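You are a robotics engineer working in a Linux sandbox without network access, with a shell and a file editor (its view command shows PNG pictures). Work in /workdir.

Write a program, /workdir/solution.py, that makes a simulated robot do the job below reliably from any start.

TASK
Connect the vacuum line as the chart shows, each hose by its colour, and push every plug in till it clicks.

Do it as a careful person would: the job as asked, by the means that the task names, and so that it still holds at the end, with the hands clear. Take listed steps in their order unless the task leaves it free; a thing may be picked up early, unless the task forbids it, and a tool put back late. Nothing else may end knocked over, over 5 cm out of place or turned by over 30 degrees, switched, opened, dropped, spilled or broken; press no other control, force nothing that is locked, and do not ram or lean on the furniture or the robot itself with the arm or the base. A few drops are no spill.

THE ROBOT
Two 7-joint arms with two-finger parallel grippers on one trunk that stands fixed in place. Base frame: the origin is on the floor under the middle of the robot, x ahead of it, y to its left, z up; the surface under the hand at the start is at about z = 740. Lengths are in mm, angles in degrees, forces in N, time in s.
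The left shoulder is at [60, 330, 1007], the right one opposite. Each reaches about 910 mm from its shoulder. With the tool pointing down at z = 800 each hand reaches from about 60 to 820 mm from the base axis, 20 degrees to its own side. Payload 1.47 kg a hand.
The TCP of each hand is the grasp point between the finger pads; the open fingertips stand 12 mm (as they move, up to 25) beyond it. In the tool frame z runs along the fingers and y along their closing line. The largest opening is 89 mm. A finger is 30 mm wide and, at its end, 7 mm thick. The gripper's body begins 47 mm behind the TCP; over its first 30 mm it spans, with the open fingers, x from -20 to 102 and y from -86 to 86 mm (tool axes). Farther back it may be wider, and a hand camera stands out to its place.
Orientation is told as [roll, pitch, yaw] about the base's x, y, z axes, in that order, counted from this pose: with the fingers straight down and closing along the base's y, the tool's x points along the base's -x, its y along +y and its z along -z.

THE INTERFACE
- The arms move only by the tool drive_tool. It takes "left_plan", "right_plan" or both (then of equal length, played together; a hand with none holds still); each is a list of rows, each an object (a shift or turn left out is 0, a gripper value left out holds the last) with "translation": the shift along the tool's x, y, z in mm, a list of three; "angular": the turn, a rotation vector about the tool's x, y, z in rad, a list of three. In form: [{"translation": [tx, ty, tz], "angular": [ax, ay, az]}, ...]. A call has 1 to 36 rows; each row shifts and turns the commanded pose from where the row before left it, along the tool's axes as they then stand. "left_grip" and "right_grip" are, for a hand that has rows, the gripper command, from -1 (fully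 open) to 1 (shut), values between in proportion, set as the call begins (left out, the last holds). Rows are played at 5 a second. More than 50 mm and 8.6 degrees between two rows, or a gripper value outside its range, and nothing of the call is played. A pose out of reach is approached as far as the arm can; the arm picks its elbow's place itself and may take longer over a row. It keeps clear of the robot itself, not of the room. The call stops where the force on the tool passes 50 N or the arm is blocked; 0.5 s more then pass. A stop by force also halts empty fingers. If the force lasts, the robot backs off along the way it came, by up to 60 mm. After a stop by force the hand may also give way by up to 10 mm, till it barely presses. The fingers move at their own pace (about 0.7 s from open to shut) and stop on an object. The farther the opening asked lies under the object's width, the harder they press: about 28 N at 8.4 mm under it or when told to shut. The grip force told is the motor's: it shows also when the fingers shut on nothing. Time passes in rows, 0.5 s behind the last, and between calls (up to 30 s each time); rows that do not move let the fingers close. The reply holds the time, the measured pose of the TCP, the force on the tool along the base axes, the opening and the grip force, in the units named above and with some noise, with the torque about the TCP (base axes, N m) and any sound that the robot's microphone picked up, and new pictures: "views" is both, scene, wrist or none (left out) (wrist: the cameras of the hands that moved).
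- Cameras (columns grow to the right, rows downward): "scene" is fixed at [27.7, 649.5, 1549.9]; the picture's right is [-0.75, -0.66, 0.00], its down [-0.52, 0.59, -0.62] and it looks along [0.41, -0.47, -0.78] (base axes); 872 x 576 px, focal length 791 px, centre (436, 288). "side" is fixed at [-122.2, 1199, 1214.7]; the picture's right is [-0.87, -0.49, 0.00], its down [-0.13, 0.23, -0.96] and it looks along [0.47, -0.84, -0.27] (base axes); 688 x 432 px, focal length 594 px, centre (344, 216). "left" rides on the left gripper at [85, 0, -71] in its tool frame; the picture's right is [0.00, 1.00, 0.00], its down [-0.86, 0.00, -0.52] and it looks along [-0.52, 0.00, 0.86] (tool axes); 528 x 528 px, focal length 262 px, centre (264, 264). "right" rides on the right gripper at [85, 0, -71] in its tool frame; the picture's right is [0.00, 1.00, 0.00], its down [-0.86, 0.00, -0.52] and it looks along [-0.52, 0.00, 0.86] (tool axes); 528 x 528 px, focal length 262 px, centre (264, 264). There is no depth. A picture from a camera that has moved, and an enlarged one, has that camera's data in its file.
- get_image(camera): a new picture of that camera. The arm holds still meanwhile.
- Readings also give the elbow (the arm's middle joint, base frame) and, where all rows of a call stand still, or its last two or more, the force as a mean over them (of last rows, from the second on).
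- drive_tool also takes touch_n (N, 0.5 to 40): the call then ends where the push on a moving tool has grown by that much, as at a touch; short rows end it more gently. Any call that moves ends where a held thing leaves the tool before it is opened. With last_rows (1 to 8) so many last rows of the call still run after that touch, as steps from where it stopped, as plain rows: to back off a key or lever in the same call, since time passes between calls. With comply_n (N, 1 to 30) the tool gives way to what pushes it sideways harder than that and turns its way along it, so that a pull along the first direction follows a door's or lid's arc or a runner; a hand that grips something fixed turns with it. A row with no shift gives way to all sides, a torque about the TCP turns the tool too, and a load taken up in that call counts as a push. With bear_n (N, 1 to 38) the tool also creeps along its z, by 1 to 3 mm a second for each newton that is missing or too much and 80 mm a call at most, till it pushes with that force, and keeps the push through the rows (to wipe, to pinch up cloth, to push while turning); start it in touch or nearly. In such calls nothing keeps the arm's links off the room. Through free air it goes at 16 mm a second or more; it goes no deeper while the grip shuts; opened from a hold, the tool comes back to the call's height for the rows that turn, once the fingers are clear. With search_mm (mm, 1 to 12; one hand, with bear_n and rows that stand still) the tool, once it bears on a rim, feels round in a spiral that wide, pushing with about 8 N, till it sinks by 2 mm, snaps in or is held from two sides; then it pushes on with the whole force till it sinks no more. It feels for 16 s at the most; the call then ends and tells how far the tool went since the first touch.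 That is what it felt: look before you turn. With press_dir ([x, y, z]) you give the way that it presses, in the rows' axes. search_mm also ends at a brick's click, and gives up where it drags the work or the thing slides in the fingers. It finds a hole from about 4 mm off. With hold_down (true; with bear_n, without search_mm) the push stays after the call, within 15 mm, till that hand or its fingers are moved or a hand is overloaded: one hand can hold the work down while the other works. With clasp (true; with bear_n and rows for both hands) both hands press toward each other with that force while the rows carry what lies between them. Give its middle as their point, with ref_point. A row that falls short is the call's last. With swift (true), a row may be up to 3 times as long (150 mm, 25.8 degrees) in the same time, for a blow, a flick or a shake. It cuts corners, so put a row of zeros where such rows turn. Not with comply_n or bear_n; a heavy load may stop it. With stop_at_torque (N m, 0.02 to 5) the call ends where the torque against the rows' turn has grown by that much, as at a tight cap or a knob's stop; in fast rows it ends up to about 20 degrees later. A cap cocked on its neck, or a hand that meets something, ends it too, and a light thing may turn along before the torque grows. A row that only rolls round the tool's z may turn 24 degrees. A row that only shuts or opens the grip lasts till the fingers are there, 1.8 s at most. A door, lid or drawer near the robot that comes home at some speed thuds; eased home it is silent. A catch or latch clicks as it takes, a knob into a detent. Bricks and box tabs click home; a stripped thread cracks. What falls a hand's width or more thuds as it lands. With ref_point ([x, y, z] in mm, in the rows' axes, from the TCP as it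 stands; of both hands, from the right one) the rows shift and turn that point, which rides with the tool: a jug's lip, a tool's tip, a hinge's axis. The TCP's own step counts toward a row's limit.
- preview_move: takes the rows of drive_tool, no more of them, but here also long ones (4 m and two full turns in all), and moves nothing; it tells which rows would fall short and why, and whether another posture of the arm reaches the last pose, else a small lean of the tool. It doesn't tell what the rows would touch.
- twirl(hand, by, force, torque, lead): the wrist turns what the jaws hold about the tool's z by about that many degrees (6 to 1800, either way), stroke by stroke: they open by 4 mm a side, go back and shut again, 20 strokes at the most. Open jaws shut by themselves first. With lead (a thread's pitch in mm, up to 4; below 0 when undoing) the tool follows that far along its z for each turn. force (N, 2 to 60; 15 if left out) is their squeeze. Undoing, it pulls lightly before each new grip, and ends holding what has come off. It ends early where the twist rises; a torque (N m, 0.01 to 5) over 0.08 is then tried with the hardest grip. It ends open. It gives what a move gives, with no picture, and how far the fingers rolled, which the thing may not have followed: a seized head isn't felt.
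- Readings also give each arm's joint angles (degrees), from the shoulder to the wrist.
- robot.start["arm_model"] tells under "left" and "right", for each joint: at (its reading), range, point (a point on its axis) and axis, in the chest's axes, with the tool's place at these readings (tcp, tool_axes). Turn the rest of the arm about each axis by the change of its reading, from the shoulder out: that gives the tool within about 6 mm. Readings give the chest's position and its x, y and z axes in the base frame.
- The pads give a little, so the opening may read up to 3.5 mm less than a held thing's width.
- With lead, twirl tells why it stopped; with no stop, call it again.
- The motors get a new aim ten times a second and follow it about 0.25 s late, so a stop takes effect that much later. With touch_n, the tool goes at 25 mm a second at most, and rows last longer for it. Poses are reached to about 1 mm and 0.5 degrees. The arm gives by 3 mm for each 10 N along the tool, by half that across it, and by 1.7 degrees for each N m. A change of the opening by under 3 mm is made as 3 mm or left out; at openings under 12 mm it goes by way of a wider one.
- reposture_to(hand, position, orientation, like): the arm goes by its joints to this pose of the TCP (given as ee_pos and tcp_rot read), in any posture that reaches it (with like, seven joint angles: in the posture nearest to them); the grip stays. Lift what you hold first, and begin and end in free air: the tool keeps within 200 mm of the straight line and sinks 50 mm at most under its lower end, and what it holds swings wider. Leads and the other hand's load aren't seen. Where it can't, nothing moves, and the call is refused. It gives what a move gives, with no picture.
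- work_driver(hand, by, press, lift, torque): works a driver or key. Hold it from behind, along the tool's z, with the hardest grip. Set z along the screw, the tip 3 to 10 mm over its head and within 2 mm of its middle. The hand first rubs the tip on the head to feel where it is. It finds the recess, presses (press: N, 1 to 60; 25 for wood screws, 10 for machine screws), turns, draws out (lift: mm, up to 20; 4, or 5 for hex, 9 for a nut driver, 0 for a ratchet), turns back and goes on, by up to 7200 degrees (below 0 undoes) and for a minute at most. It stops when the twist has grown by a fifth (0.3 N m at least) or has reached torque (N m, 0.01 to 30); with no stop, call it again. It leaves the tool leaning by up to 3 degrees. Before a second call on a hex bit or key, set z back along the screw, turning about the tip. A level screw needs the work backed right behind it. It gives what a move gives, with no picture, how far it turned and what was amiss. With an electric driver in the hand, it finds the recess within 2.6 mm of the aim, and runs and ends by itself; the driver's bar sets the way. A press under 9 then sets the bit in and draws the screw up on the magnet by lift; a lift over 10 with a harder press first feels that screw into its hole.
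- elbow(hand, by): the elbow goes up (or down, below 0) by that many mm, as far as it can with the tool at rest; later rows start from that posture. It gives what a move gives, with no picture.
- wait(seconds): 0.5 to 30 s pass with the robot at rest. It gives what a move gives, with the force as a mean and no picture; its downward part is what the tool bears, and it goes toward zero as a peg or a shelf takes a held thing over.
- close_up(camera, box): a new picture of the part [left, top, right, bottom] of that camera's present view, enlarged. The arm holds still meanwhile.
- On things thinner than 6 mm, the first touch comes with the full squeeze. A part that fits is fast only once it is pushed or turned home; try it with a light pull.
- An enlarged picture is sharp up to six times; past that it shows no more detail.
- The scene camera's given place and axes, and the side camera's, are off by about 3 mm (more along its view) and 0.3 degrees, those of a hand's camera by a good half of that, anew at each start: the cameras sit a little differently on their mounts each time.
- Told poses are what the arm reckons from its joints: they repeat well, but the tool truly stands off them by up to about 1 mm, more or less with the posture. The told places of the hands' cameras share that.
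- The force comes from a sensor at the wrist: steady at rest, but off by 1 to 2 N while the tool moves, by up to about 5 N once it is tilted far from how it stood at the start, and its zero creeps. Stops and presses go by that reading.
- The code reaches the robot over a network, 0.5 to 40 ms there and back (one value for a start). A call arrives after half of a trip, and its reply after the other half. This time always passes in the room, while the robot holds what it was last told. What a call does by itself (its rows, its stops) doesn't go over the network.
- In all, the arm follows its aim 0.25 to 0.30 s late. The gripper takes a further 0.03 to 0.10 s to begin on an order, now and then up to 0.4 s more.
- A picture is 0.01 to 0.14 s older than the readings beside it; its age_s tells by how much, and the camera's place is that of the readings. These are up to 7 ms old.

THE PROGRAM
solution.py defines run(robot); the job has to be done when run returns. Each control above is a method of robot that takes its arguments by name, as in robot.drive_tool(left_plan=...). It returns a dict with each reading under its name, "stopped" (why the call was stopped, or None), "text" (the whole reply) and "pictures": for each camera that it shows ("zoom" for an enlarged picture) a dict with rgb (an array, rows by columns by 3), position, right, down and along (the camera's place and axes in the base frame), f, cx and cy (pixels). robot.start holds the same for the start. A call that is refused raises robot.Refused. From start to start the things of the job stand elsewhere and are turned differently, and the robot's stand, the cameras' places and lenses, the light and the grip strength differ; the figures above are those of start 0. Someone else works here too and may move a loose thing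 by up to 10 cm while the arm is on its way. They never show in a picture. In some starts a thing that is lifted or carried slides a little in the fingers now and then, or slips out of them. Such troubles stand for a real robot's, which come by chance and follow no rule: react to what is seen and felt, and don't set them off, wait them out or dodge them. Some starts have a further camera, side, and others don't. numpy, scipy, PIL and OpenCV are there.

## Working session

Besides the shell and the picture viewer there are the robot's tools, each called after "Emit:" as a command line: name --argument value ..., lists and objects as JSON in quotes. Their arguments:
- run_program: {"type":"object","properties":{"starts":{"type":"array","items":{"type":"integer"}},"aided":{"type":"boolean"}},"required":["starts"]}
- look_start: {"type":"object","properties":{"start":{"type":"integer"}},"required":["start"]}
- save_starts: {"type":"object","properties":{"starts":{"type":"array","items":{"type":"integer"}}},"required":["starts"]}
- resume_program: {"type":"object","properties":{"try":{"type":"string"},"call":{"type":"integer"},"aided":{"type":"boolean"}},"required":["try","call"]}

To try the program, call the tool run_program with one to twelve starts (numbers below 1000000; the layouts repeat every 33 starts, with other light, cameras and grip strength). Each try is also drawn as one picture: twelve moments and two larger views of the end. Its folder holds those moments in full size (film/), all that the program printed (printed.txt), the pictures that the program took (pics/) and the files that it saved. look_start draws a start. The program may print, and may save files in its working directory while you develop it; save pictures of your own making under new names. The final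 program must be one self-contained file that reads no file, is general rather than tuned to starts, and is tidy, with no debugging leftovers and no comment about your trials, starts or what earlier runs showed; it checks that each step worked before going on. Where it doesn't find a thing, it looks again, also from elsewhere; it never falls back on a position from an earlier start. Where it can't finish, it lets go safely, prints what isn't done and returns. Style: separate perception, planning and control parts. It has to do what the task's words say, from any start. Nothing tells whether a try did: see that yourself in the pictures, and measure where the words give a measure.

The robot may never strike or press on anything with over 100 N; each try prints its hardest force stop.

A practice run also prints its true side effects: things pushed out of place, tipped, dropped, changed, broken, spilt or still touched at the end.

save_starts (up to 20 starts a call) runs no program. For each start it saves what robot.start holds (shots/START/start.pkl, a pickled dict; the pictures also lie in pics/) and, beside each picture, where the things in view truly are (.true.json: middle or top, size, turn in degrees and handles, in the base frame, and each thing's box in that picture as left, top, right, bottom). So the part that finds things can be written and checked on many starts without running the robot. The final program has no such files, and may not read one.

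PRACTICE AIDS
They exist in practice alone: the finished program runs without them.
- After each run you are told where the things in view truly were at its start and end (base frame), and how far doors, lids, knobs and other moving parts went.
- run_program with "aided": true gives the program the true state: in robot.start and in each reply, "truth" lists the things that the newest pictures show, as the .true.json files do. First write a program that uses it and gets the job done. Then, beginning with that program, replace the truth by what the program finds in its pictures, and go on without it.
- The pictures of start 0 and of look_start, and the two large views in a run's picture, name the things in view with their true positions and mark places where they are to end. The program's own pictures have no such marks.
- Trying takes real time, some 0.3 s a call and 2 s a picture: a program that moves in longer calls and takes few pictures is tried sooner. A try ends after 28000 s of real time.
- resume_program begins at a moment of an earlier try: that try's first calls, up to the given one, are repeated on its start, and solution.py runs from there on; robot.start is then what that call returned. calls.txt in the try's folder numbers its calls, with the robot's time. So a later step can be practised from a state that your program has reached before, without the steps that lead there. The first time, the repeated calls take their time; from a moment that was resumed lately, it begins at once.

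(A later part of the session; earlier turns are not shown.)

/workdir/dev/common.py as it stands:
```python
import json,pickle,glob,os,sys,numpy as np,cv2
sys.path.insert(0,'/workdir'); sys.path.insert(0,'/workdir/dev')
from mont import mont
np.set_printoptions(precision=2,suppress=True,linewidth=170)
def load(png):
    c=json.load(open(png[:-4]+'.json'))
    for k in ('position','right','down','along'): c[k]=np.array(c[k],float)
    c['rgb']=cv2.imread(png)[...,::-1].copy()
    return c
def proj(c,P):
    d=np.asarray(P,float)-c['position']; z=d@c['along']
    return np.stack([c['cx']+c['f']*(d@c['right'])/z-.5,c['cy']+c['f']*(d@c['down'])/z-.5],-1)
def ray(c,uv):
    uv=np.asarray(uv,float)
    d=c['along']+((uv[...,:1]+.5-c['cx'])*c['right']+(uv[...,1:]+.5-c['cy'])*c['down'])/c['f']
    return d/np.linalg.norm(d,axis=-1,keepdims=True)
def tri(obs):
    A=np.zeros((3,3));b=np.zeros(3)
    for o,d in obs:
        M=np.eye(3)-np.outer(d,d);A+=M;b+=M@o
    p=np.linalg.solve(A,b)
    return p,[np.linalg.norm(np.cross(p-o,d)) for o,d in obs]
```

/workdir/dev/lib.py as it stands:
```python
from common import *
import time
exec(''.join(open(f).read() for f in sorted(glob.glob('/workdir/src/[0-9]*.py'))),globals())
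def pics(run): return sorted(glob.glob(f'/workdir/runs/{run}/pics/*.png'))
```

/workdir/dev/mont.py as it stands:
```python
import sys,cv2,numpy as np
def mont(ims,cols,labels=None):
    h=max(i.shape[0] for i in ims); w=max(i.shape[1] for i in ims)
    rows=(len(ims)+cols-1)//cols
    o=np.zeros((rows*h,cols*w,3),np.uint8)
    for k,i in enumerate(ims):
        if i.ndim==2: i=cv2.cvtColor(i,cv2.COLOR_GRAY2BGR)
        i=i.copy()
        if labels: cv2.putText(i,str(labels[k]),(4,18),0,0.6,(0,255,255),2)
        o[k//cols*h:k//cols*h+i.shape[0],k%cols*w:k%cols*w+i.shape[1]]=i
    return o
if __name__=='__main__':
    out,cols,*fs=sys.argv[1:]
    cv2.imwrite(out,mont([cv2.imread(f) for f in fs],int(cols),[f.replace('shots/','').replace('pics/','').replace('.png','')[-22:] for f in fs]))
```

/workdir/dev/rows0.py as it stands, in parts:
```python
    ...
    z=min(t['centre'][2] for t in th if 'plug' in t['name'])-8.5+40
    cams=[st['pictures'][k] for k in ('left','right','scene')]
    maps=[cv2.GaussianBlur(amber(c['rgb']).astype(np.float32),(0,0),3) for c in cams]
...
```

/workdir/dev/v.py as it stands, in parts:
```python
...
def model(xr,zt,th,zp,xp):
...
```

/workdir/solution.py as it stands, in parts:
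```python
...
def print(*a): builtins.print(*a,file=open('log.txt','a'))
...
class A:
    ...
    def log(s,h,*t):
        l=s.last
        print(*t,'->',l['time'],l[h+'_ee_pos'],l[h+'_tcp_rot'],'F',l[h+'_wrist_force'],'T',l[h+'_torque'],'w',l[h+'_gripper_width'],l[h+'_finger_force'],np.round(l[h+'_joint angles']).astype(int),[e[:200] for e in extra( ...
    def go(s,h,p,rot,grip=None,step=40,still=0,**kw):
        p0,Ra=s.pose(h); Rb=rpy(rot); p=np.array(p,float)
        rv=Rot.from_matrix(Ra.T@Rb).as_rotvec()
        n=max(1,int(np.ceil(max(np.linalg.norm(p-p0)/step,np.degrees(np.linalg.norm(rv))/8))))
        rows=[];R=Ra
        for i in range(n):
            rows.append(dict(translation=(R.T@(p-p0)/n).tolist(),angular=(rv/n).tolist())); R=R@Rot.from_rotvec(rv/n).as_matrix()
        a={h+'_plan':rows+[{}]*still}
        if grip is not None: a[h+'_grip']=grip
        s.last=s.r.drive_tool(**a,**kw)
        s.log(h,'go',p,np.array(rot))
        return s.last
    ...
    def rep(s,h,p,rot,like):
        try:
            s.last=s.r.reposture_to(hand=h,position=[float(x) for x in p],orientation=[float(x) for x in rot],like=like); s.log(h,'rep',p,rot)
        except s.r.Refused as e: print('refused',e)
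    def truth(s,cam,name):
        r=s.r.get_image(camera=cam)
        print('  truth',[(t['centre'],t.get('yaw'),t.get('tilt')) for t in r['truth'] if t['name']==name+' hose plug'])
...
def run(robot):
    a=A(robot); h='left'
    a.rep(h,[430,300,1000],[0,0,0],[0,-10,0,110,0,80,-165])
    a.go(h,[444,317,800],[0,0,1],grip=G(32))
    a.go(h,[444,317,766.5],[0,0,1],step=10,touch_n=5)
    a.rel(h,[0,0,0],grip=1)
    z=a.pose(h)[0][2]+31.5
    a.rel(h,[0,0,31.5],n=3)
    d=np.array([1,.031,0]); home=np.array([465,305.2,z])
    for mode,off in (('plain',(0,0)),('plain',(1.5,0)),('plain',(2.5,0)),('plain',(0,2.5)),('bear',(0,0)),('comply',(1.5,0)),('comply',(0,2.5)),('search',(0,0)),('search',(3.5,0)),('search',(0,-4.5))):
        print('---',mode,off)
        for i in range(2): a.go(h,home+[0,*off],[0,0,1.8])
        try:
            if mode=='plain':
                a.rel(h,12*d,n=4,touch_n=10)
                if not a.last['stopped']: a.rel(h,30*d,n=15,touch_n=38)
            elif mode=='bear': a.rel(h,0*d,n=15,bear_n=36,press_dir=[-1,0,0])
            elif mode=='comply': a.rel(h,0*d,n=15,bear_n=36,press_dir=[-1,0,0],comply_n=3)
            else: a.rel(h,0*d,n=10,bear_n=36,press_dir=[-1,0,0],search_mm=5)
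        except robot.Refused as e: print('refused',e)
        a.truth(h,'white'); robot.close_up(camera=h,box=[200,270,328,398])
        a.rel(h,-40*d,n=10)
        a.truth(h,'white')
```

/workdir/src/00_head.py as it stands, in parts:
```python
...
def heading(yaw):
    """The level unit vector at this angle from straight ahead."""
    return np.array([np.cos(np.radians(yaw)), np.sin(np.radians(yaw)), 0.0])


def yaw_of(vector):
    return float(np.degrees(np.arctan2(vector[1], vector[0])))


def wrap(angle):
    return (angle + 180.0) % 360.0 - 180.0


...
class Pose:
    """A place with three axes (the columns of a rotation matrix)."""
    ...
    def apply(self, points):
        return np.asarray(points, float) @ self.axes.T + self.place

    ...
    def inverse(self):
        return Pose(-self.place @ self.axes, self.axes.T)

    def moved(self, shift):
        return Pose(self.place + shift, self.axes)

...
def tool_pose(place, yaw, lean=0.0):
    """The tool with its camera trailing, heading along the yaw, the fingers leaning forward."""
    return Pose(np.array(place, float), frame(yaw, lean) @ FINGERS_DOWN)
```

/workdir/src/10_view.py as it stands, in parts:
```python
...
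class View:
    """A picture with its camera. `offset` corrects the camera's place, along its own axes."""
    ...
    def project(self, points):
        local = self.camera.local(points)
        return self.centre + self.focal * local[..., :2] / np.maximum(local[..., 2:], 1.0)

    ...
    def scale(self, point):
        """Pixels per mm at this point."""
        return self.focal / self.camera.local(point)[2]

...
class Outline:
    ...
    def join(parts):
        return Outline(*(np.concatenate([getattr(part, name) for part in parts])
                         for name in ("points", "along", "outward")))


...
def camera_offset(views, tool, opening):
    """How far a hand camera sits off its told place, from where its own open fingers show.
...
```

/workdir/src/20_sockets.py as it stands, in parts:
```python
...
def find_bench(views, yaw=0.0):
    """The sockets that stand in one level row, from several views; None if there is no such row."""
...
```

```bash
cd /workdir; d=$(ls -d runs/* | tail -1); ls $d; sed -E 's/\[ *-?[0-9]+( +-?[0-9]+){6}\]//; s/, \(\[4[56][0-9].0, [12][0-9][0-9].*//; s/ T \[[^]]*\]//; s/\.0([],])/\1/g' $(find $d -name log.txt) | tail -n +6 | awk '!/^go/ || (n++%2)' | cut -c1-300
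```

```text
calls.txt
film
film.png
log.txt
pics
printed.txt
solution.py
--- plain (0, 0)
go [465.  305.2 798. ] [0.  0.  1.8] -> 15.6 [464.7, 305.4, 798.4] [0, 0.2, 1.9] F [-0.1, 0, -0.3] w 16.4 28.1  []
rel [12.   0.4  0. ] None -> 16.9 [476.3, 305.6, 798] [0, 0.3, 1.9] F [-3.4, 0.2, 1] w 16.4 27.4  []
rel [30.   0.9  0. ] None -> 20.4 [490.9, 305.8, 797.2] [0.2, 2.2, 1.6] F [-35.8, 2.9, 14.3] w 16.4 27.7  ['heard: snap']
  truth [([502, 306, 780], -88, 90)
rel [-40.   -1.2  -0. ] None -> 23.0 [466.6, 305.3, 796.8] [-0.2, -0.3, 1.7] F [-0.2, 0, -0.5] w 16.4 27.4  ['heard: pop']
  truth [([479, 305, 780], -89, 91)
--- plain (1.5, 0)
go [465.  306.7 798. ] [0.  0.  1.8] -> 24.5 [464.7, 306.3, 798.5] [0.2, 0, 1.7] F [0, 0, -0.3] w 16.4 27.7  []
rel [12.   0.4  0. ] None -> 26.0 [476.6, 306.8, 797.3] [-0.3, -0.1, 2] F [-1.6, -1.8, -0.8] w 16.4 28.1  []
rel [30.   0.9  0. ] None -> 29.5 [491.3, 306.2, 797.4] [0, 1.9, 1.7] F [-34.6, 1.1, 13.9] w 16.4 28.6  ['heard: snap']
  truth [([502, 306, 780], -88, 90)
rel [-40.   -1.2  -0. ] None -> 32.1 [467.1, 306.3, 797.2] [-0.2, -0.1, 2] F [0, 0.1, -0.4] w 16.8 27.9  ['heard: pop']
  truth [([479, 306, 780], -88, 91)
--- plain (2.5, 0)
go [465.  307.7 798. ] [0.  0.  1.8] -> 33.6 [465.1, 307, 798.1] [-0.3, -0.1, 1.5] F [-0.1, 0.1, -0.3] w 16.4 28.5  []
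rel [12.   0.4  0. ] None -> 34.9 [476.7, 307.3, 797.8] [-0.3, -0.1, 1.4] F [-0.5, -0.3, -0.6] w 16.4 27.9  []
rel [30.   0.9  0. ] None -> 38.4 [491.2, 306.2, 797.2] [0.1, 1.8, 1.4] F [-33.9, 0.9, 13.8] w 16.4 27.6  ['heard: snap']
  truth [([502, 306, 780], -88, 90)
rel [-40.   -1.2  -0. ] None -> 41.0 [466.8, 307, 796.8] [-0.2, -0.1, 1.4] F [0, 0.2, -0.3] w 16.4 27.7  ['heard: pop']
  truth [([478, 307, 780], -89, 91)
--- plain (0, 2.5)
go [465.  305.2 800.5] [0.  0.  1.8] -> 42.5 [464.9, 305.1, 801.1] [-0.2, -0.1, 1.9] F [-0.1, 0, -0.3] w 16.4 27.7  []
rel [12.   0.4  0. ] None -> 43.8 [475.9, 305.3, 799.4] [-0.2, 0.2, 1.9] F [-3.1, 0, -1.8] w 16.4 27.5  []
rel [30.   0.9  0. ] None -> 47.3 [491.6, 306.1, 797.3] [0.1, 1.8, 1.8] F [-32.5, 3.3, 8.8] w 16.4 27.7  ['heard: snap']
  truth [([502, 306, 780], -88, 90)
rel [-40.   -1.2  -0. ] None -> 49.9 [467.4, 305, 799.5] [-0.2, -0.1, 1.9] F [0, 0.3, -0.4] w 16.4 28.3  ['heard: pop']
  truth [([479, 305, 782], -88, 88)
--- bear (0, 0)
go [465.  305.2 798. ] [0.  0.  1.8] -> 51.4 [465.6, 305.5, 798.4] [-0.2, -0.1, 2] F [-0.1, 0.2, -0.5] w 16.4 27.9  []
rel [0. 0. 0.] None -> 54.9 [492.9, 306, 796.9] [0.2, 2.2, 1.8] F [-35.8, 4.5, 14.4] w 16.4 27.7  ['heard: snap']
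  truth [([502, 306, 780], -88, 90)
rel [-40.   -1.2  -0. ] None -> 57.4 [469, 305.3, 796.2] [-0.2, -0.1, 1.9] F [0.2, 0.2, -0.3] w 16.4 28.0  ['heard: pop']
  truth [([479, 305, 780], -88, 91)
--- comply (1.5, 0)
go [465.  306.7 798. ] [0.  0.  1.8] -> 58.9 [465.5, 306.8, 798.2] [0.2, 0.2, 1.9] F [0.1, 0.2, -0.4] w 16.4 28.4  []
rel [0. 0. 0.] None -> 62.4 [494.5, 306.2, 797] [0.2, 3.9, 1.7] F [-34, -0.5, 3.5] w 16.4 27.8  ['heard: snap']
  truth [([502, 306, 780], -88, 90)
rel [-40.   -1.2  -0. ] None -> 65.0 [472.4, 307.5, 801.2] [-0.1, 1.3, 2.2] F [0.2, 0.2, -0.3] w 16.8 28.2  ['heard: pop']
  truth [([481, 308, 783], -88, 87)
--- comply (0, 2.5)
go [465.  305.2 800.5] [0.  0.  1.8] -> 66.5 [466.1, 304.9, 801.2] [0.2, 0.2, 1.6] F [0.1, 0.2, -0.4] w 16.8 28.0  []
rel [0. 0. 0.] None -> 70.0 [496.3, 306.1, 797.8] [0.4, 3.9, 1.8] F [-34.9, 1, 3.1] w 16.4 27.9  ['heard: snap']
  truth [([502, 306, 780], -88, 90)
rel [-40.   -1.2  -0. ] None -> 72.6 [472.9, 306.9, 802.4] [0.2, 1.4, 2.1] F [0, 0.1, -0.3] w 16.8 28.3  ['heard: pop']
  truth [([480, 307, 784], -88, 88)
--- search (0, 0)
go [465.  305.2 798. ] [0.  0.  1.8] -> 74.0 [465.5, 306.4, 797.8] [0.1, 0, 2.1] F [0, 0.3, -0.4] w 16.8 28.1  []
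rel [0. 0. 0.] None -> 78.8 [497, 306.2, 798.7] [0.2, 4.9, 1.8] F [-1.5, 0.8, 0.2] w 16.4 27.7  ['the left tool went since the first touch: [14.7, 0.7, 0.4]', 'heard: snap', 'stopped in row 10 (left hand): it sank and bears again, or is held from two sides; the commanded pose is now the measured one
  truth [([502, 306, 781], -88, 89)
rel [-40.   -1.2  -0. ] None -> 81.4 [457.3, 304.9, 798.7] [0.2, 5, 1.7] F [0, 0.3, -0.4] w 16.4 27.9  ['heard: pop']
  truth [([462, 305, 781], -88, 89)
--- search (3.5, 0)
go [465.  308.7 798. ] [0.  0.  1.8] -> 82.9 [464.6, 309.3, 797.3] [0.3, -0.2, 1.7] F [0.2, 0.1, -0.3] w 16.4 28.0  []
rel [0. 0. 0.] None -> 87.4 [497.2, 306.7, 797.9] [-0.7, 4.1, 1.6] F [-3.4, -1.1, 2.8] w 16.4 28.1  ['the left tool went since the first touch: [15.2, -0.6, 1.1]', 'heard: snap', 'stopped in row 10 (left hand): it sank and bears again, or is held from two sides; the commanded pose is now the measure
  truth [([502, 306, 780], -88, 90)
rel [-40.   -1.2  -0. ] None -> 89.9 [458.3, 305.3, 796.9] [-0.6, 4.2, 1.6] F [0, 0.3, -0.3] w 16.4 27.3  ['heard: pop']
  truth [([463, 305, 779], -88, 90)
--- search (0, -4.5)
go [465.  305.2 793.5] [0.  0.  1.8] -> 91.4 [464.9, 305.1, 793] [-0.1, 0.1, 2.1] F [0, 0.2, -0.4] w 16.4 27.8  []
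rel [0. 0. 0.] None -> 95.8 [497.1, 306.1, 797.6] [0.6, 4.1, 1.7] F [-0.8, 0.1, -0.4] w 16.4 27.4  ['the left tool went since the first touch: [16.4, 0.6, 4.5]', 'heard: snap', 'stopped in row 10 (left hand): it sank and bears again, or is held from two sides; the commanded pose is now the measured 
  truth [([502, 306, 780], -88, 90)
rel [-40.   -1.2  -0. ] None -> 98.4 [457.5, 304.7, 797.4] [0.6, 4.1, 1.7] F [0, 0.3, -0.5] w 16.4 27.6  ['heard: pop']
  truth [([462, 305, 780], -88, 90)
```

```bash
cd /workdir
cat > src/50_kinematics.py <<'E'
# ======================================================================================
# Planning
# ======================================================================================

class Kinematics:
    """One arm's geometry, from the model that the robot tells."""

    def __init__(self, model, chest):
        self.rest = np.array(model["at"], float)
        self.low, self.high = np.array(model["range"], float).T
        self.points = chest.apply(model["point"])
        self.axes = np.array(model["axis"], float) @ chest.axes.T
        self.tool = chest @ Pose(np.array(model["tcp"], float), np.array(model["tool_axes"], float).T)
        self.shoulder, elbow, wrist = self.points[[0, 3, 5]]
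        self.length = np.linalg.norm(elbow - self.shoulder) + np.linalg.norm(wrist - elbow)
        self.wrist_in_tool = self.tool.local(wrist)

    def forward(self, joints):
        """The tool's pose and the places of elbow and wrist."""
        turns = Rotation.from_rotvec(self.axes * np.radians(joints - self.rest)[:, None]).as_matrix()
        axes, shift, places = np.eye(3), np.zeros(3), []
        for turn, point in zip(turns, self.points):
            places.append(axes @ point + shift)
            shift = shift + axes @ (point - turn @ point)
            axes = axes @ turn
        return Pose(shift, axes) @ self.tool, places[3], places[5]

    def spare_reach(self, tool):
        """How much farther the arm could stretch at this pose of the tool."""
        shoulder = tool.local(self.shoulder)
        across = np.hypot(*shoulder[:2]) - np.hypot(*self.wrist_in_tool[:2])
        return self.length - np.hypot(across, shoulder[2] - self.wrist_in_tool[2])

    def bearing(self, place):
        return yaw_of(place - self.shoulder)

    def strain(self, joints):
        """How far each joint is into the last tenth of its range, which the arm tries to keep out of."""
        margin = 0.1 * (self.high - self.low)
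        return np.maximum(0, np.maximum(joints - self.high + margin, self.low + margin - joints))

    def first_guess(self, tool, winding, swing=0.0):
        """A rough posture with the wrist rolled toward one end (`winding` is -1 or 1)."""
        shoulder = self.bearing(tool.place) * np.sign(self.axes[0, 2])
        return np.array([shoulder + winding * swing, 0.5 * swing, -winding * swing, 100, 0, 80, 140 * winding])

    def solve(self, tool, guess, ease=0.1):
        """The posture near `guess` with the least elbow swing and, weighted by `ease`, joint strain; or None."""
        def residuals(joints):
            pose, elbow, wrist = self.forward(joints)
            swing = (elbow - self.shoulder) @ heading(self.bearing(wrist) + 90)
            return np.r_[pose.place - tool.place, 200 * (pose.axes - tool.axes).ravel(),
                         ease * self.strain(joints), 0.004 * swing, 0.002 * (joints - guess)]

        fit = least_squares(residuals, np.clip(guess, self.low + 5, self.high - 5),
                            bounds=(self.low + 4, self.high - 4), max_nfev=60)
        return fit.x if np.linalg.norm(fit.fun[:12]) < 2 else None


E
cat > src/60_plan.py <<'E'
FINGERTIP = 23.5        # how far the nearly shut fingers reach beyond the TCP
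TIP_CLEARANCE = 1.5     # between the fingertips and the bench when a plug is taken
GRIP_POINT = -23.0      # where along a plug the middle of the fingers takes it
STAND_OFF = 10.0        # between pin and panel before the push
HOVER_HEIGHT = 220.0    # of the TCP over the bench: clear of all the devices
WATCH_HEIGHT = 290.0
ELBOW_ROOM = 140.0      # how far beyond the ends of the socket row an elbow may go


def grasp_pose(point, yaw, lean, floor):
    """The tool with its fingers on both sides of `point` and their lowest corner just over `floor`."""
    axes = tool_pose(point, yaw, lean).axes
    height = floor + TIP_CLEARANCE - (axes @ [FINGER_WIDTH / 2, 0, FINGERTIP])[2]
    front = (axes @ [-FINGER_WIDTH / 2, 0, FINGERTIP]) @ heading(yaw)
    place = point + (FINGER_WIDTH / 2 - front) * heading(yaw)
    return Pose(np.array([place[0], place[1], height]), axes)


def hover_pose(kinematics, point, yaw, bench):
    """High over a point, with the camera as nearly straight above it as the arm's reach allows."""
    above = np.array([point[0], point[1], bench.top + HOVER_HEIGHT])
    poses = [tool_pose(above + ahead * heading(yaw), yaw, lean)
             for ahead, lean in ((70, 0), (35, 0), (0, 0), (0, 10), (0, 20), (-30, 25))]
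    return next((pose for pose in poses if kinematics.spare_reach(pose) > 15), poses[-1])


def relaxed_pose(kinematics, place, yaw, lean=0.0):
    """A pose at `place`, as near to this yaw as the wrist rolls with the elbow up, and its posture."""
    inward = np.sign(kinematics.axes[0, 2])
    bearing = kinematics.bearing(place)
    pose = tool_pose(place, bearing - inward * max(inward * (bearing - yaw), 12), lean)
    return pose, kinematics.solve(pose, kinematics.first_guess(pose, -1), ease=0)


@dataclass
class Route:
    """How an arm takes a plug and brings it to its socket without running a joint to its end."""
    hand: str
    lean: float
    hover: Pose
    joints: np.ndarray
    cost: float


def plan_routes(arms, bench, start, start_yaw, goal, goal_yaw):
    """The ways to carry something from `start` to `goal` and to push on there, the best first."""
    room = np.ptp(bench.pose.local(bench.sockets)[:, 1]) / 2 + ELBOW_ROOM
    routes = []
    for hand, kinematics in arms.items():
        hover = hover_pose(kinematics, start, start_yaw, bench)
        for lean in (3, 8, 13, 18, 23, 28):
            take = grasp_pose(start, start_yaw, lean, bench.top)
            push = grasp_pose(goal + 15 * heading(goal_yaw), goal_yaw, lean, goal[2] - BODY_RADIUS)
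            spare = min(kinematics.spare_reach(take), kinematics.spare_reach(push))
            if spare > 8:
                break
        else:
            continue
        for winding, swing in ((-1, 0), (-1, 60), (1, 0), (1, 60)):
            taking = kinematics.solve(take, kinematics.first_guess(take, winding, swing))
            if taking is None:
                continue
            postures = [kinematics.solve(hover, taking), taking, kinematics.solve(push, taking)]
            if any(joints is None for joints in postures):
                continue
            elbows = np.array([kinematics.forward(joints)[1] for joints in postures])
            swings = [abs((elbow - kinematics.shoulder) @ heading(kinematics.bearing(pose.place) + 90))
                      for elbow, pose in zip(elbows, (hover, take, push))]
            cost = (lean + 0.05 * max(swings) + 0.02 * abs(postures[2] - postures[0]).sum() - 0.03 * spare
                    + max(np.sum(kinematics.strain(joints) ** 2) for joints in postures) / 20
                    + max(0.0, abs(bench.pose.local(elbows)[:, 1]).max() - room) + 2 * winding)
            routes.append(Route(hand, lean, hover, postures[0], cost))
    return sorted(routes, key=lambda route: route.cost)


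E
cat > src/70_control.py <<'E'
# ======================================================================================
# Control
# ======================================================================================

class Link:
    """The robot with its newest readings."""

    def __init__(self, robot):
        self.robot = robot
        self.readings = dict(robot.start)

    def call(self, control, **arguments):
        reply = getattr(self.robot, control)(**arguments)
        self.readings.update(reply)
        return reply


def heard(reply, *sounds):
    lines = [line for line in reply["text"].splitlines() if line.startswith("heard")]
    return any(sound in line for line in lines for sound in sounds)


class Arm:
    """One arm with its gripper and camera."""

    def __init__(self, link, hand):
        self.link = link
        self.hand = hand
        start = link.robot.start
        chest = Pose(np.array(start["chest position"], float), np.array(start["chest axes"], float).T)
        self.kinematics = Kinematics(start["arm_model"][hand], chest)
        self.side = np.sign(self.kinematics.shoulder[1])
        self.camera_offset = np.zeros(3)
        self.lens = self.look()
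        self.mount = self.pose.inverse() @ self.lens.camera

    def reading(self, name):
        return np.array(self.link.readings[f"{self.hand}_{name}"], float)

    @property
    def pose(self):
        turn = Rotation.from_euler("xyz", self.reading("tcp_rot"), degrees=True).as_matrix()
        return Pose(self.reading("ee_pos"), turn @ FINGERS_DOWN)

    @property
    def opening(self):
        return float(self.reading("gripper_width"))

    @property
    def force(self):
        return self.reading("wrist_force")

    def look(self):
        return View(self.link.call("get_image", camera=self.hand)["pictures"][self.hand], self.camera_offset)

    def look_at(self, point, width):
        """An enlarged view that spans `width` at the point."""
        local = self.lens.camera.apply((self.pose @ self.mount).local(point))
        size = self.lens.rgb.shape[0]
        half = int(np.clip(width * self.lens.scale(local), size / 6, size) / 2)
        middle = np.clip(np.round(self.lens.project(local)), half, size - half).astype(int)
        reply = self.link.call("close_up", camera=self.hand, box=np.r_[middle - half, middle + half].tolist())
        return View(reply["pictures"]["zoom"], self.camera_offset)

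    def play(self, rows, opening=None, **options):
        if opening is not None:
            options[f"{self.hand}_grip"] = float(np.clip(1 - 2 * opening / FULL_OPENING, -1, 1))
        return self.link.call("drive_tool", **{f"{self.hand}_plan": rows}, **options)

    def move(self, *targets, step=40.0, **options):
        """Go straight from pose to pose, by at most `step` a row."""
        rows, pose = [], self.pose
        for target in targets:
            shift = target.place - pose.place
            turn = Rotation.from_matrix(pose.axes.T @ target.axes).as_rotvec()
            count = int(max(np.linalg.norm(shift) / step, np.degrees(np.linalg.norm(turn)) / 7)) + 1
            for row in range(count):
                axes = pose.axes @ Rotation.from_rotvec(turn * row / count).as_matrix()
                rows.append({"translation": (shift @ axes / count).tolist(), "angular": (turn / count).tolist()})
            pose = target
        for first in range(0, len(rows), 36):
            reply = self.play(rows[first:first + 36], **options)
            if reply["stopped"]:
                break
        return reply

    def is_at(self, target, distance=4.0, angle=3.0):
        turn = Rotation.from_matrix(self.pose.axes.T @ target.axes).magnitude()
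        return np.linalg.norm(self.pose.place - target.place) < distance and np.degrees(turn) < angle

    def grip(self, opening):
        return self.play([{}], opening)

    def reposture(self, target, joints):
        """Go by the joints to a pose in free air; False if the arm can't."""
        if joints is None:
            return False
        if self.is_at(target) and abs(self.reading("joint angles") - joints).max() < 15:
            return True
        orientation = Rotation.from_matrix(target.axes @ FINGERS_DOWN).as_euler("xyz", degrees=True)
        try:
            self.link.call("reposture_to", hand=self.hand, position=target.place.tolist(),
                           orientation=orientation.tolist(), like=joints.tolist())
        except self.link.robot.Refused:
            return False
        return self.is_at(target)


E
cat > dev/hooks.py <<'E'
# ---------------- development hooks (not part of the final program)
import pickle as _pickle, time as _time, inspect as _inspect
np.set_printoptions(precision=1, suppress=True, linewidth=220)
_T0=_time.time(); META=[]; NCALL=[0]
def log(*a): print(*a, file=open('log.txt','a'))
_call=Link.call
def _logged(self, control, **kw):
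    who='/'.join(f.function for f in _inspect.stack(0)[1:6][::-1] if f.function not in ('play','move','look','look_at','grip','_w','<listcomp>','<genexpr>','<dictcomp>'))[-40:]
    try: r=_call(self, control, **kw)
    except self.robot.Refused as e:
        log('   REFUSED',control,who,str(e)[:300]); raise
    NCALL[0]+=1
    R=self.readings
    if control in('get_image','close_up'):
        h=kw['camera']
        META.append(dict(n=NCALL[0],who=who,kw=kw,truth=r.get('truth'),time=R['time'],note=dict(NOTE),**{k:R.get(f'{h}_{k}') for k in('ee_pos','tcp_rot','gripper_width')}))
        _pickle.dump(META,open('meta.pkl','wb'))
        log(f'   #{NCALL[0]} pic{len(META)-1}',h,who)
    else:
        h=kw.get('hand') or ('left' if 'left_plan' in kw else 'right')
        ex=[l[:150] for l in r['text'].split('\n') if not l.startswith(('left_','right_','chest','time','left joints','right joints'))]
        log(f'   #{NCALL[0]} t={R["time"]}',control[:3],h[0],who.split('/')[-1],np.array(R[h+'_ee_pos']),np.array(R[h+'_tcp_rot']),'F',np.array(R[h+'_wrist_force']),'w',R[h+'_gripper_width'],R[h+'_finger_force'],'q',np.round(R[h+'_joint angles']).astype(int),'e',np.round(R[h+'_elbow']).astype(int),*ex)
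    return r
Link.call=_logged
NOTE={}
E
cat > dev/collect.py <<'E'
def run(robot):
    link=Link(robot); arms={h:Arm(link,h) for h in('left','right')}
    order=sorted(arms.values(),key=lambda a:a.side*a.pose.place[1])
    views=[];full={h:[a.lens] for h,a in arms.items()}
    for a in order: a.reposture(*relaxed_pose(a.kinematics,np.array([400,200*a.side,1050.]),0,20))
    for h,a in arms.items():
        full[h].append(a.look()); o=camera_offset(full[h],a.pose,a.opening); log('offset',h,o)
        if o is not None: a.camera_offset=o
        NOTE['off_'+h]=a.camera_offset
        for u in (0,248): views.append(View(link.call('close_up',camera=h,box=[u,90,u+280,370])['pictures']['zoom'],a.camera_offset))
    bench=find_bench(views); bench=find_bench(views,bench.yaw); log(bench)
    NOTE['bench']=(bench.sockets,bench.yaw,bench.top)
    def watch(a,out=230): return a.reposture(*relaxed_pose(a.kinematics,bench.pose.apply([-165,a.side*out,WATCH_HEIGHT]),bench.yaw))
    watch(arms['right'],330)
    a=arms['left']; a.reposture(*relaxed_pose(a.kinematics,bench.pose.apply([-40,40,340]),bench.yaw,40)); NOTE['tag']='chart'; a.look(); a.look_at(bench.pose.apply([330,0,150]),700)
    for a in arms.values(): watch(a)
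    wiring=['black','black','white','red','white','green','red','blue','green','blue']
    free=set(range(10)); K={h:a.kinematics for h,a in arms.items()}
    def plugs(truth):
        out=[]
        for t in truth:
            if 'plug' in t['name']:
                y=wrap(t['yaw']+90); y=y if abs(y)<100 else wrap(y+180)
                out.append((t['name'].split()[0],np.array(t['centre'])+10*heading(y),y,t['tilt']))
        return out
    def near(c,p): 
        l=[x for x in plugs(link.readings['truth']) if x[0]==c]
        return min(l,key=lambda x:np.linalg.norm(x[1]-p)) if l else None
    for it in range(13):
        if not free: break
        NOTE['tag']='watch'; P=[]
        for a in arms.values():
            a.look(); P+=[x for x in plugs(link.readings['truth']) if x[1][2]<bench.top+28 and not any(np.linalg.norm(x[1]-y[1])<3 for y in P)]
        if not P: break
        c,p,yaw,_=max(P,key=lambda x:bench.pose.local(x[1])[0])
        S=[i for i in sorted(free) if wiring[i]==c]
        if not S: break
        other=[x for x in P if x[0]==c and x[1] is not p]
        k=S[0] if not other or bench.pose.local(p)[1]>bench.pose.local(other[0][1])[1] else S[-1]
        sock=bench.sockets[k]; n=heading(bench.yaw); t=_time.time()
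        routes=plan_routes(K,bench,p+GRIP_POINT*heading(yaw),yaw,sock+GRIP_POINT*n,bench.yaw)
        log('PLUG',c,p,yaw,'->',k,[(r.hand,r.lean,round(r.cost),r.joints.round().astype(int)) for r in routes[:2]],round(_time.time()-t,1))
        NOTE.update(colour=c,socket=k)
        r=routes[0]; a=arms[r.hand]; b=arms['left' if r.hand=='right' else 'right']
        watch(b,max(230,330+max(b.side*bench.pose.local(x)[1] for x in(p,sock,r.hover.place))))
        if not a.reposture(r.hover,r.joints): a.move(r.hover)
        NOTE['tag']='hover'; a.look_at(p-20*heading(yaw),170)
        c,p,yaw,_=near(c,p) or (c,p,yaw,0)
        g=grasp_pose(p+GRIP_POINT*heading(yaw),yaw,r.lean,bench.top)
        a.move(g.moved(130*UP),g.moved(40*UP),opening=30)
        NOTE['tag']='low'; a.look_at(p-20*heading(yaw),100)
        q=near(c,p)
        if q is None or np.linalg.norm(q[1]-p)>4:
            log('MOVED',q); a.move(g.moved(200*UP),opening=89); watch(a); watch(b); continue
        a.move(g.moved(-8*UP),step=4,touch_n=3); log('TOUCH',round(a.pose.place[2]-g.place[2],1),'true top',p[2]-8.5,'est',round(bench.top,1),r.hand,r.lean)
        a.grip(0)
        def inhand(tag):
            NOTE['tag']=tag; a.look_at(a.pose.apply([-15,0,17]),85); q=near(c,a.pose.place)
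            if q: log('INHAND',tag,a.pose.local(q[1]),q[2:],a.opening)
            return q
        inhand('gripped')
        st=grasp_pose(sock+(GRIP_POINT-PIN_LENGTH-STAND_OFF)*n,bench.yaw,r.lean,bench.top); st.place[2]=a.pose.place[2]+31.5
        a.move(a.pose.moved(62*UP),step=20); inhand('lifted')
        if 14<a.opening<19:
            a.move(st.moved(30*UP),st,step=20); q=inhand('standoff')
        if 14<a.opening<19:
            rep=a.play([{}]*10,bear_n=38,press_dir=(n@a.pose.axes).tolist(),search_mm=6); inhand('pushed')
            if heard(rep,'snap'): free.discard(k); log('DONE',k)
            else:
                log('FAILED'); a.move(st.moved(-40*n),step=10); a.move(a.pose.moved(-31*UP),step=5,touch_n=3)
        else: log('LOST')
        a.grip(27); a.move(a.pose.moved(45*UP-3*n),step=15); NOTE['tag']='released'; a.look_at(sock-20*n,100)
        a.move(a.pose.moved(140*UP-60*n),opening=89)
        watch(a); watch(b)
    print('left',free,round(_time.time()-_T0))
E
cat > dev/build.sh <<'E'
#!/bin/bash
cd /workdir; cat src/[0-9]*.py "$@" > solution.py; python3 -c "import ast;ast.parse(open('solution.py').read())"
E
chmod +x dev/build.sh; dev/build.sh dev/hooks.py dev/collect.py
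```

```text
(no output)
```

Emit:
run_program --starts '[0,5]' --aided true

```text
start 0: the program ran to its end; ended at 260 s after 262 calls; force stops 4, the hardest at 239 N; side effects: none; picture: runs/007_start0/film.png
truly, at the start (base frame, mm): black hose middle [317.0, 411.0, 744.0]; black hose plug middle [418.0, 497.0, 749.0], turned -76.0 degrees; black hose plug middle [447.0, 385.0, 749.0], turned -76.0 degrees; white hose middle [340.0, 257.0, 744.0]; white hose plug middle [458.0, 317.0, 749.0], turned -89.0 degrees; white hose plug middle [460.0, 201.0, 749.0], turned -89.0 degrees; red hose middle [347.0, -8.0, 746.0]; red hose plug middle [473.0, 27.0, 749.0], turned -99.0 degrees; red hose plug middle [456.0, -85.0, 749.0], turned -100.0 degrees; green hose middle [260.0, 23.0, 744.0]; green hose plug middle [373.0, 92.0, 749.0], turned -84.0 degrees; green hose plug middle [385.0, -23.0, 749.0], turned -85.0 degrees; blue hose middle [310.0, -282.0, 744.0]; blue hose plug middle [401.0, -186.0, 749.0], turned -70.0 degrees; blue hose plug middle [442.0, -295.0, 749.0], turned -70.0 degrees
truly, at the end (base frame, mm): black hose middle [317.0, 411.0, 744.0]; black hose plug middle [418.0, 497.0, 749.0], turned -76.0 degrees; black hose plug middle [447.0, 385.0, 749.0], turned -76.0 degrees; white hose middle [376.0, 245.0, 753.0]; white hose plug middle [502.0, 306.0, 780.0], turned -88.0 degrees; white hose plug middle [484.0, 162.0, 749.0], turned -100.0 degrees; red hose middle [423.0, 64.0, 775.0]; red hose plug middle [505.0, 204.0, 781.0], turned -87.0 degrees; red hose plug middle [516.0, -75.0, 749.0], turned -124.0 degrees; green hose middle [264.0, 32.0, 744.0]; green hose plug middle [373.0, 93.0, 749.0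], turned -84.0 degrees; green hose plug middle [384.0, 30.0, 749.0], turned -66.0 degrees; blue hose middle [310.0, -282.0, 744.0]; blue hose plug middle [401.0, -186.0, 749.0], turned -70.0 degrees; blue hose plug middle [442.0, -295.0, 749.0], turned -70.0 degrees
left {0, 1, 4, 5, 6, 7, 8, 9} 264

start 5: the program ran to its end; ended at 286 s after 254 calls; force stops 0; side effects: none; picture: runs/007_start5/film.png
truly, at the start (base frame, mm): black hose middle [541.0, 269.0, 752.0]; black hose plug middle [658.0, 331.0, 756.0], turned -88.0 degrees; black hose plug middle [662.0, 215.0, 756.0], turned -88.0 degrees; white hose middle [543.0, 88.0, 754.0]; white hose plug middle [649.0, 157.0, 756.0], turned -85.0 degrees; white hose plug middle [675.0, 50.0, 756.0], turned -83.0 degrees; red hose middle [556.0, 79.0, 754.0]; red hose plug middle [690.0, 93.0, 756.0], turned -106.0 degrees; red hose plug middle [645.0, -21.0, 756.0], turned -113.0 degrees; green hose middle [570.0, -141.0, 752.0]; green hose plug middle [681.0, -78.0, 756.0], turned -83.0 degrees; green hose plug middle [689.0, -150.0, 756.0], turned -67.0 degrees; blue hose middle [617.0, -272.0, 752.0]; blue hose plug middle [750.0, -276.0, 756.0], turned -115.0 degrees; blue hose plug middle [696.0, -378.0, 756.0], turned -118.0 degrees
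truly, at the end (base frame, mm): black hose middle [544.0, 268.0, 752.0]; black hose plug middle [658.0, 331.0, 756.0], turned -88.0 degrees; black hose plug middle [667.0, 212.0, 756.0], turned -89.0 degrees; white hose middle [631.0, 85.0, 761.0]; white hose plug middle [697.0, 202.0, 756.0], turned -61.0 degrees; white hose plug middle [781.0, 48.0, 788.0], turned -87.0 degrees; red hose middle [622.0, 102.0, 765.0]; red hose plug middle [774.0, 158.0, 788.0], turned -87.0 degrees; red hose plug middle [674.0, -40.0, 757.0], turned -127.0 degrees; green hose middle [678.0, -106.0, 770.0]; green hose plug middle [783.0, 1.0, 788.0], turned -86.0 degrees; green hose plug middle [794.0, -201.0, 788.0], turned -87.0 degrees; blue hose middle [689.0, -216.0, 773.0]; blue hose plug middle [788.0, -90.0, 788.0], turned -86.0 degrees; blue hose plug middle [802.0, -331.0, 788.0], turned -87.0 degrees
left {0, 1, 2, 6} 299
```

```bash
cd /workdir; for d in runs/007*; do grep -E 'PLUG|DONE|FAIL|LOST|MOVED|REFUSED|TOUCH|standoff' $d/log.txt | sed 's/array//g; s/  */ /g' | cut -c1-130 | head -44; done
```

```text
PLUG red [482.9 25.4 749. ] -9.0 -> 3 [('left', 3, 0, ([ -9, 27, 53, 94, -23, 70, -141])), ('left', 3, 0, ([ -9, 27, 53, 94, -23, 
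TOUCH 1.6 true top 740.5 est 738.6 left 3
INHAND standoff [-23.2 0.2 18.7] (2.0, 91) 16.4
DONE 3
PLUG white [468. 317.2 749. ] 1.0 -> 2 [('left', 3, 5, ([ -81, 48, 102, 117, -48, 80, -142])), ('left', 3, 5, ([ -81, 48, 102, 117
TOUCH 1.4 true top 740.5 est 738.6 left 3
INHAND standoff [-23.2 -0.3 18.6] (2.0, 90) 16.4
DONE 2
PLUG white [470. 201.2 749. ] 1.0 -> 4 [('right', 3, 1, ([ 54, 40, 0, 61, 0, 79, -127])), ('right', 3, 3, ([ 50, 41, 6, 61, -4, 79
TOUCH 1.7 true top 740.5 est 738.6 right 3
INHAND standoff [-23.1 0.2 19.5] (3.0, 91) 16.4
FAILED
PLUG red [524.3 -80.6 749. ] -34.0 -> 6 [('right', 3, -1, ([ 25, 16, -1, 98, 0, 66, -122])), ('right', 3, 1, ([ 11, 16, 15, 98, -5
TOUCH 38.7 true top 740.5 est 738.6 right 3
LOST
PLUG red [524.3 -80.6 749. ] -34.0 -> 6 [('right', 3, -1, ([ 25, 16, -1, 98, 0, 66, -122])), ('right', 3, 1, ([ 11, 16, 15, 98, -5
TOUCH 35.2 true top 740.5 est 738.6 right 3
LOST
PLUG red [524.3 -80.6 749. ] -34.0 -> 6 [('right', 3, -1, ([ 25, 16, -1, 98, 0, 66, -122])), ('right', 3, 1, ([ 11, 16, 15, 98, -5
TOUCH 40.1 true top 740.5 est 738.6 right 3
LOST
PLUG red [524.3 -80.6 749. ] -34.0 -> 6 [('right', 3, -1, ([ 25, 16, -1, 98, 0, 66, -122])), ('right', 3, 1, ([ 11, 16, 15, 98, -5
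TOUCH 35.4 true top 740.5 est 738.6 right 3
LOST
PLUG red [524.3 -80.6 749. ] -34.0 -> 6 [('right', 3, -1, ([ 25, 16, -1, 98, 0, 66, -122])), ('right', 3, 1, ([ 11, 16, 15, 98, -5
TOUCH 38.5 true top 740.5 est 738.6 right 3
LOST
PLUG red [524.3 -80.6 749. ] -34.0 -> 6 [('right', 3, -1, ([ 25, 16, -1, 98, 0, 66, -122])), ('right', 3, 1, ([ 11, 16, 15, 98, -5
TOUCH 39.9 true top 740.5 est 738.6 right 3
LOST
PLUG red [524.3 -80.6 749. ] -34.0 -> 6 [('right', 3, -1, ([ 25, 16, -1, 98, 0, 66, -122])), ('right', 3, 1, ([ 11, 16, 15, 98, -5
TOUCH 75.4 true top 740.5 est 738.6 right 3
LOST
PLUG red [524.3 -80.6 749. ] -34.0 -> 6 [('right', 3, -1, ([ 25, 16, -1, 98, 0, 66, -122])), ('right', 3, 1, ([ 11, 16, 15, 98, -5
TOUCH 37.6 true top 740.5 est 738.6 right 3
LOST
PLUG red [524.3 -80.6 749. ] -34.0 -> 6 [('right', 3, -1, ([ 25, 16, -1, 98, 0, 66, -122])), ('right', 3, 1, ([ 11, 16, 15, 98, -5
TOUCH 38.5 true top 740.5 est 738.6 right 3
LOST
PLUG red [524.3 -80.6 749. ] -34.0 -> 6 [('right', 3, -1, ([ 25, 16, -1, 98, 0, 66, -122])), ('right', 3, 1, ([ 11, 16, 15, 98, -5
TOUCH 75.2 true top 740.5 est 738.6 right 3
LOST
PLUG blue [ 759.1 -280.2 756. ] -25.0 -> 7 [('right', 13, 17, ([ -6, 38, 20, 66, -19, 70, -140])), ('right', 13, 17, ([ -6, 38, 20
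TOUCH -4.0 true top 747.5 est 751.7 right 13
INHAND standoff [-22.9 0.2 25.8] (2.0, 90) 16.7
DONE 7
PLUG red [699.6 90.2 756. ] -16.0 -> 3 [('left', 8, 20, ([ -8, 76, 107, 51, -90, 112, -151])), ('left', 8, 21, ([ -9, 73, 101, 52,
TOUCH -4.2 true top 747.5 est 751.7 left 8
INHAND standoff [-22.9 -0.1 21.7] (2.0, 90) 16.7
DONE 3
PLUG green [ 698.2 -146.1 756. ] 23.0 -> 8 [('right', 8, 33, ([ -19, 78, 110, 61, -89, 113, -158])), ('right', 8, 33, ([ -18, 79, 
TOUCH -4.0 true top 747.5 est 751.7 right 8
INHAND standoff [-24. 0.3 22.7] (4.0, 90) 16.7
DONE 8
PLUG green [719.8 -44.3 756. ] 28.0 -> 5 [('left', 23, 24, ([ 39, 52, 4, 44, -27, 76, -107])), ('left', 23, 24, ([ 41, 52, -2, 44,
TOUCH -3.9 true top 747.5 est 751.7 left 23
INHAND standoff [-19.9 -0.3 31.1] (3.0, 91) 16.4
DONE 5
PLUG blue [ 709.4 -329.7 756. ] -50.0 -> 9 [('right', 8, 35, ([ -10, 42, 17, 58, -11, 82, -126])), ('right', 8, 35, ([ -1, 41, 1, 
TOUCH -4.0 true top 747.5 est 751.7 right 8
INHAND standoff [-23.6 0.7 22.9] (3.0, 90) 16.4
DONE 9
PLUG white [684.9 51.2 756. ] 7.0 -> 4 [('left', 18, 18, ([ 12, 46, 26, 53, -19, 85, -140])), ('left', 18, 18, ([ 12, 46, 26, 53, 
TOUCH -4.3 true top 747.5 est 751.7 left 18
INHAND standoff [-22.6 -0.2 29.1] (3.0, 90) 16.7
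DONE 4
PLUG white [700.7 209.8 756. ] 29.0 -> 2 [('left', 3, 12, ([ 8, 42, 3, 56, -2, 82, -140])), ('left', 3, 12, ([ 8, 42, 3, 56, -2, 8
TOUCH 12.3 true top 747.5 est 751.7 left 3
LOST
PLUG white [701.7 208.8 756. ] 29.0 -> 2 [('left', 3, 12, ([ 8, 43, 3, 55, -2, 82, -140])), ('left', 3, 12, ([ 8, 43, 3, 55, -2, 8
TOUCH 12.1 true top 747.5 est 751.7 left 3
LOST
PLUG white [702.7 208.8 756. ] 29.0 -> 2 [('left', 3, 12, ([ 7, 43, 5, 54, -3, 83, -139])), ('left', 3, 12, ([ 8, 43, 3, 54, -2, 8
TOUCH 12.1 true top 747.5 est 751.7 left 3
LOST
PLUG white [703.7 207.8 756. ] 29.0 -> 2 [('left', 3, 12, ([ 9, 43, 3, 54, -2, 83, -140])), ('left', 3, 12, ([ 9, 43, 3, 54, -2, 8
TOUCH 12.2 true top 747.5 est 751.7 left 3
LOST
PLUG white [703.7 206.8 756. ] 29.0 -> 2 [('left', 3, 12, ([ 9, 43, 3, 54, -2, 83, -140])), ('left', 3, 12, ([ 9, 43, 3, 54, -2, 8
TOUCH 12.2 true top 747.5 est 751.7 left 3
LOST
PLUG white [704.8 206.7 756. ] 28.0 -> 2 [('left', 3, 12, ([ 7, 44, 6, 53, -4, 83, -140])), ('left', 3, 12, ([ 7, 44, 6, 53, -4, 8
TOUCH 12.3 true top 747.5 est 751.7 left 3
LOST
PLUG white [704.8 206.7 756. ] 28.0 -> 2 [('left', 3, 12, ([ 7, 44, 6, 53, -4, 83, -140])), ('left', 3, 12, ([ 7, 44, 6, 53, -4, 8
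TOUCH 12.0 true top 747.5 est 751.7 left 3
```

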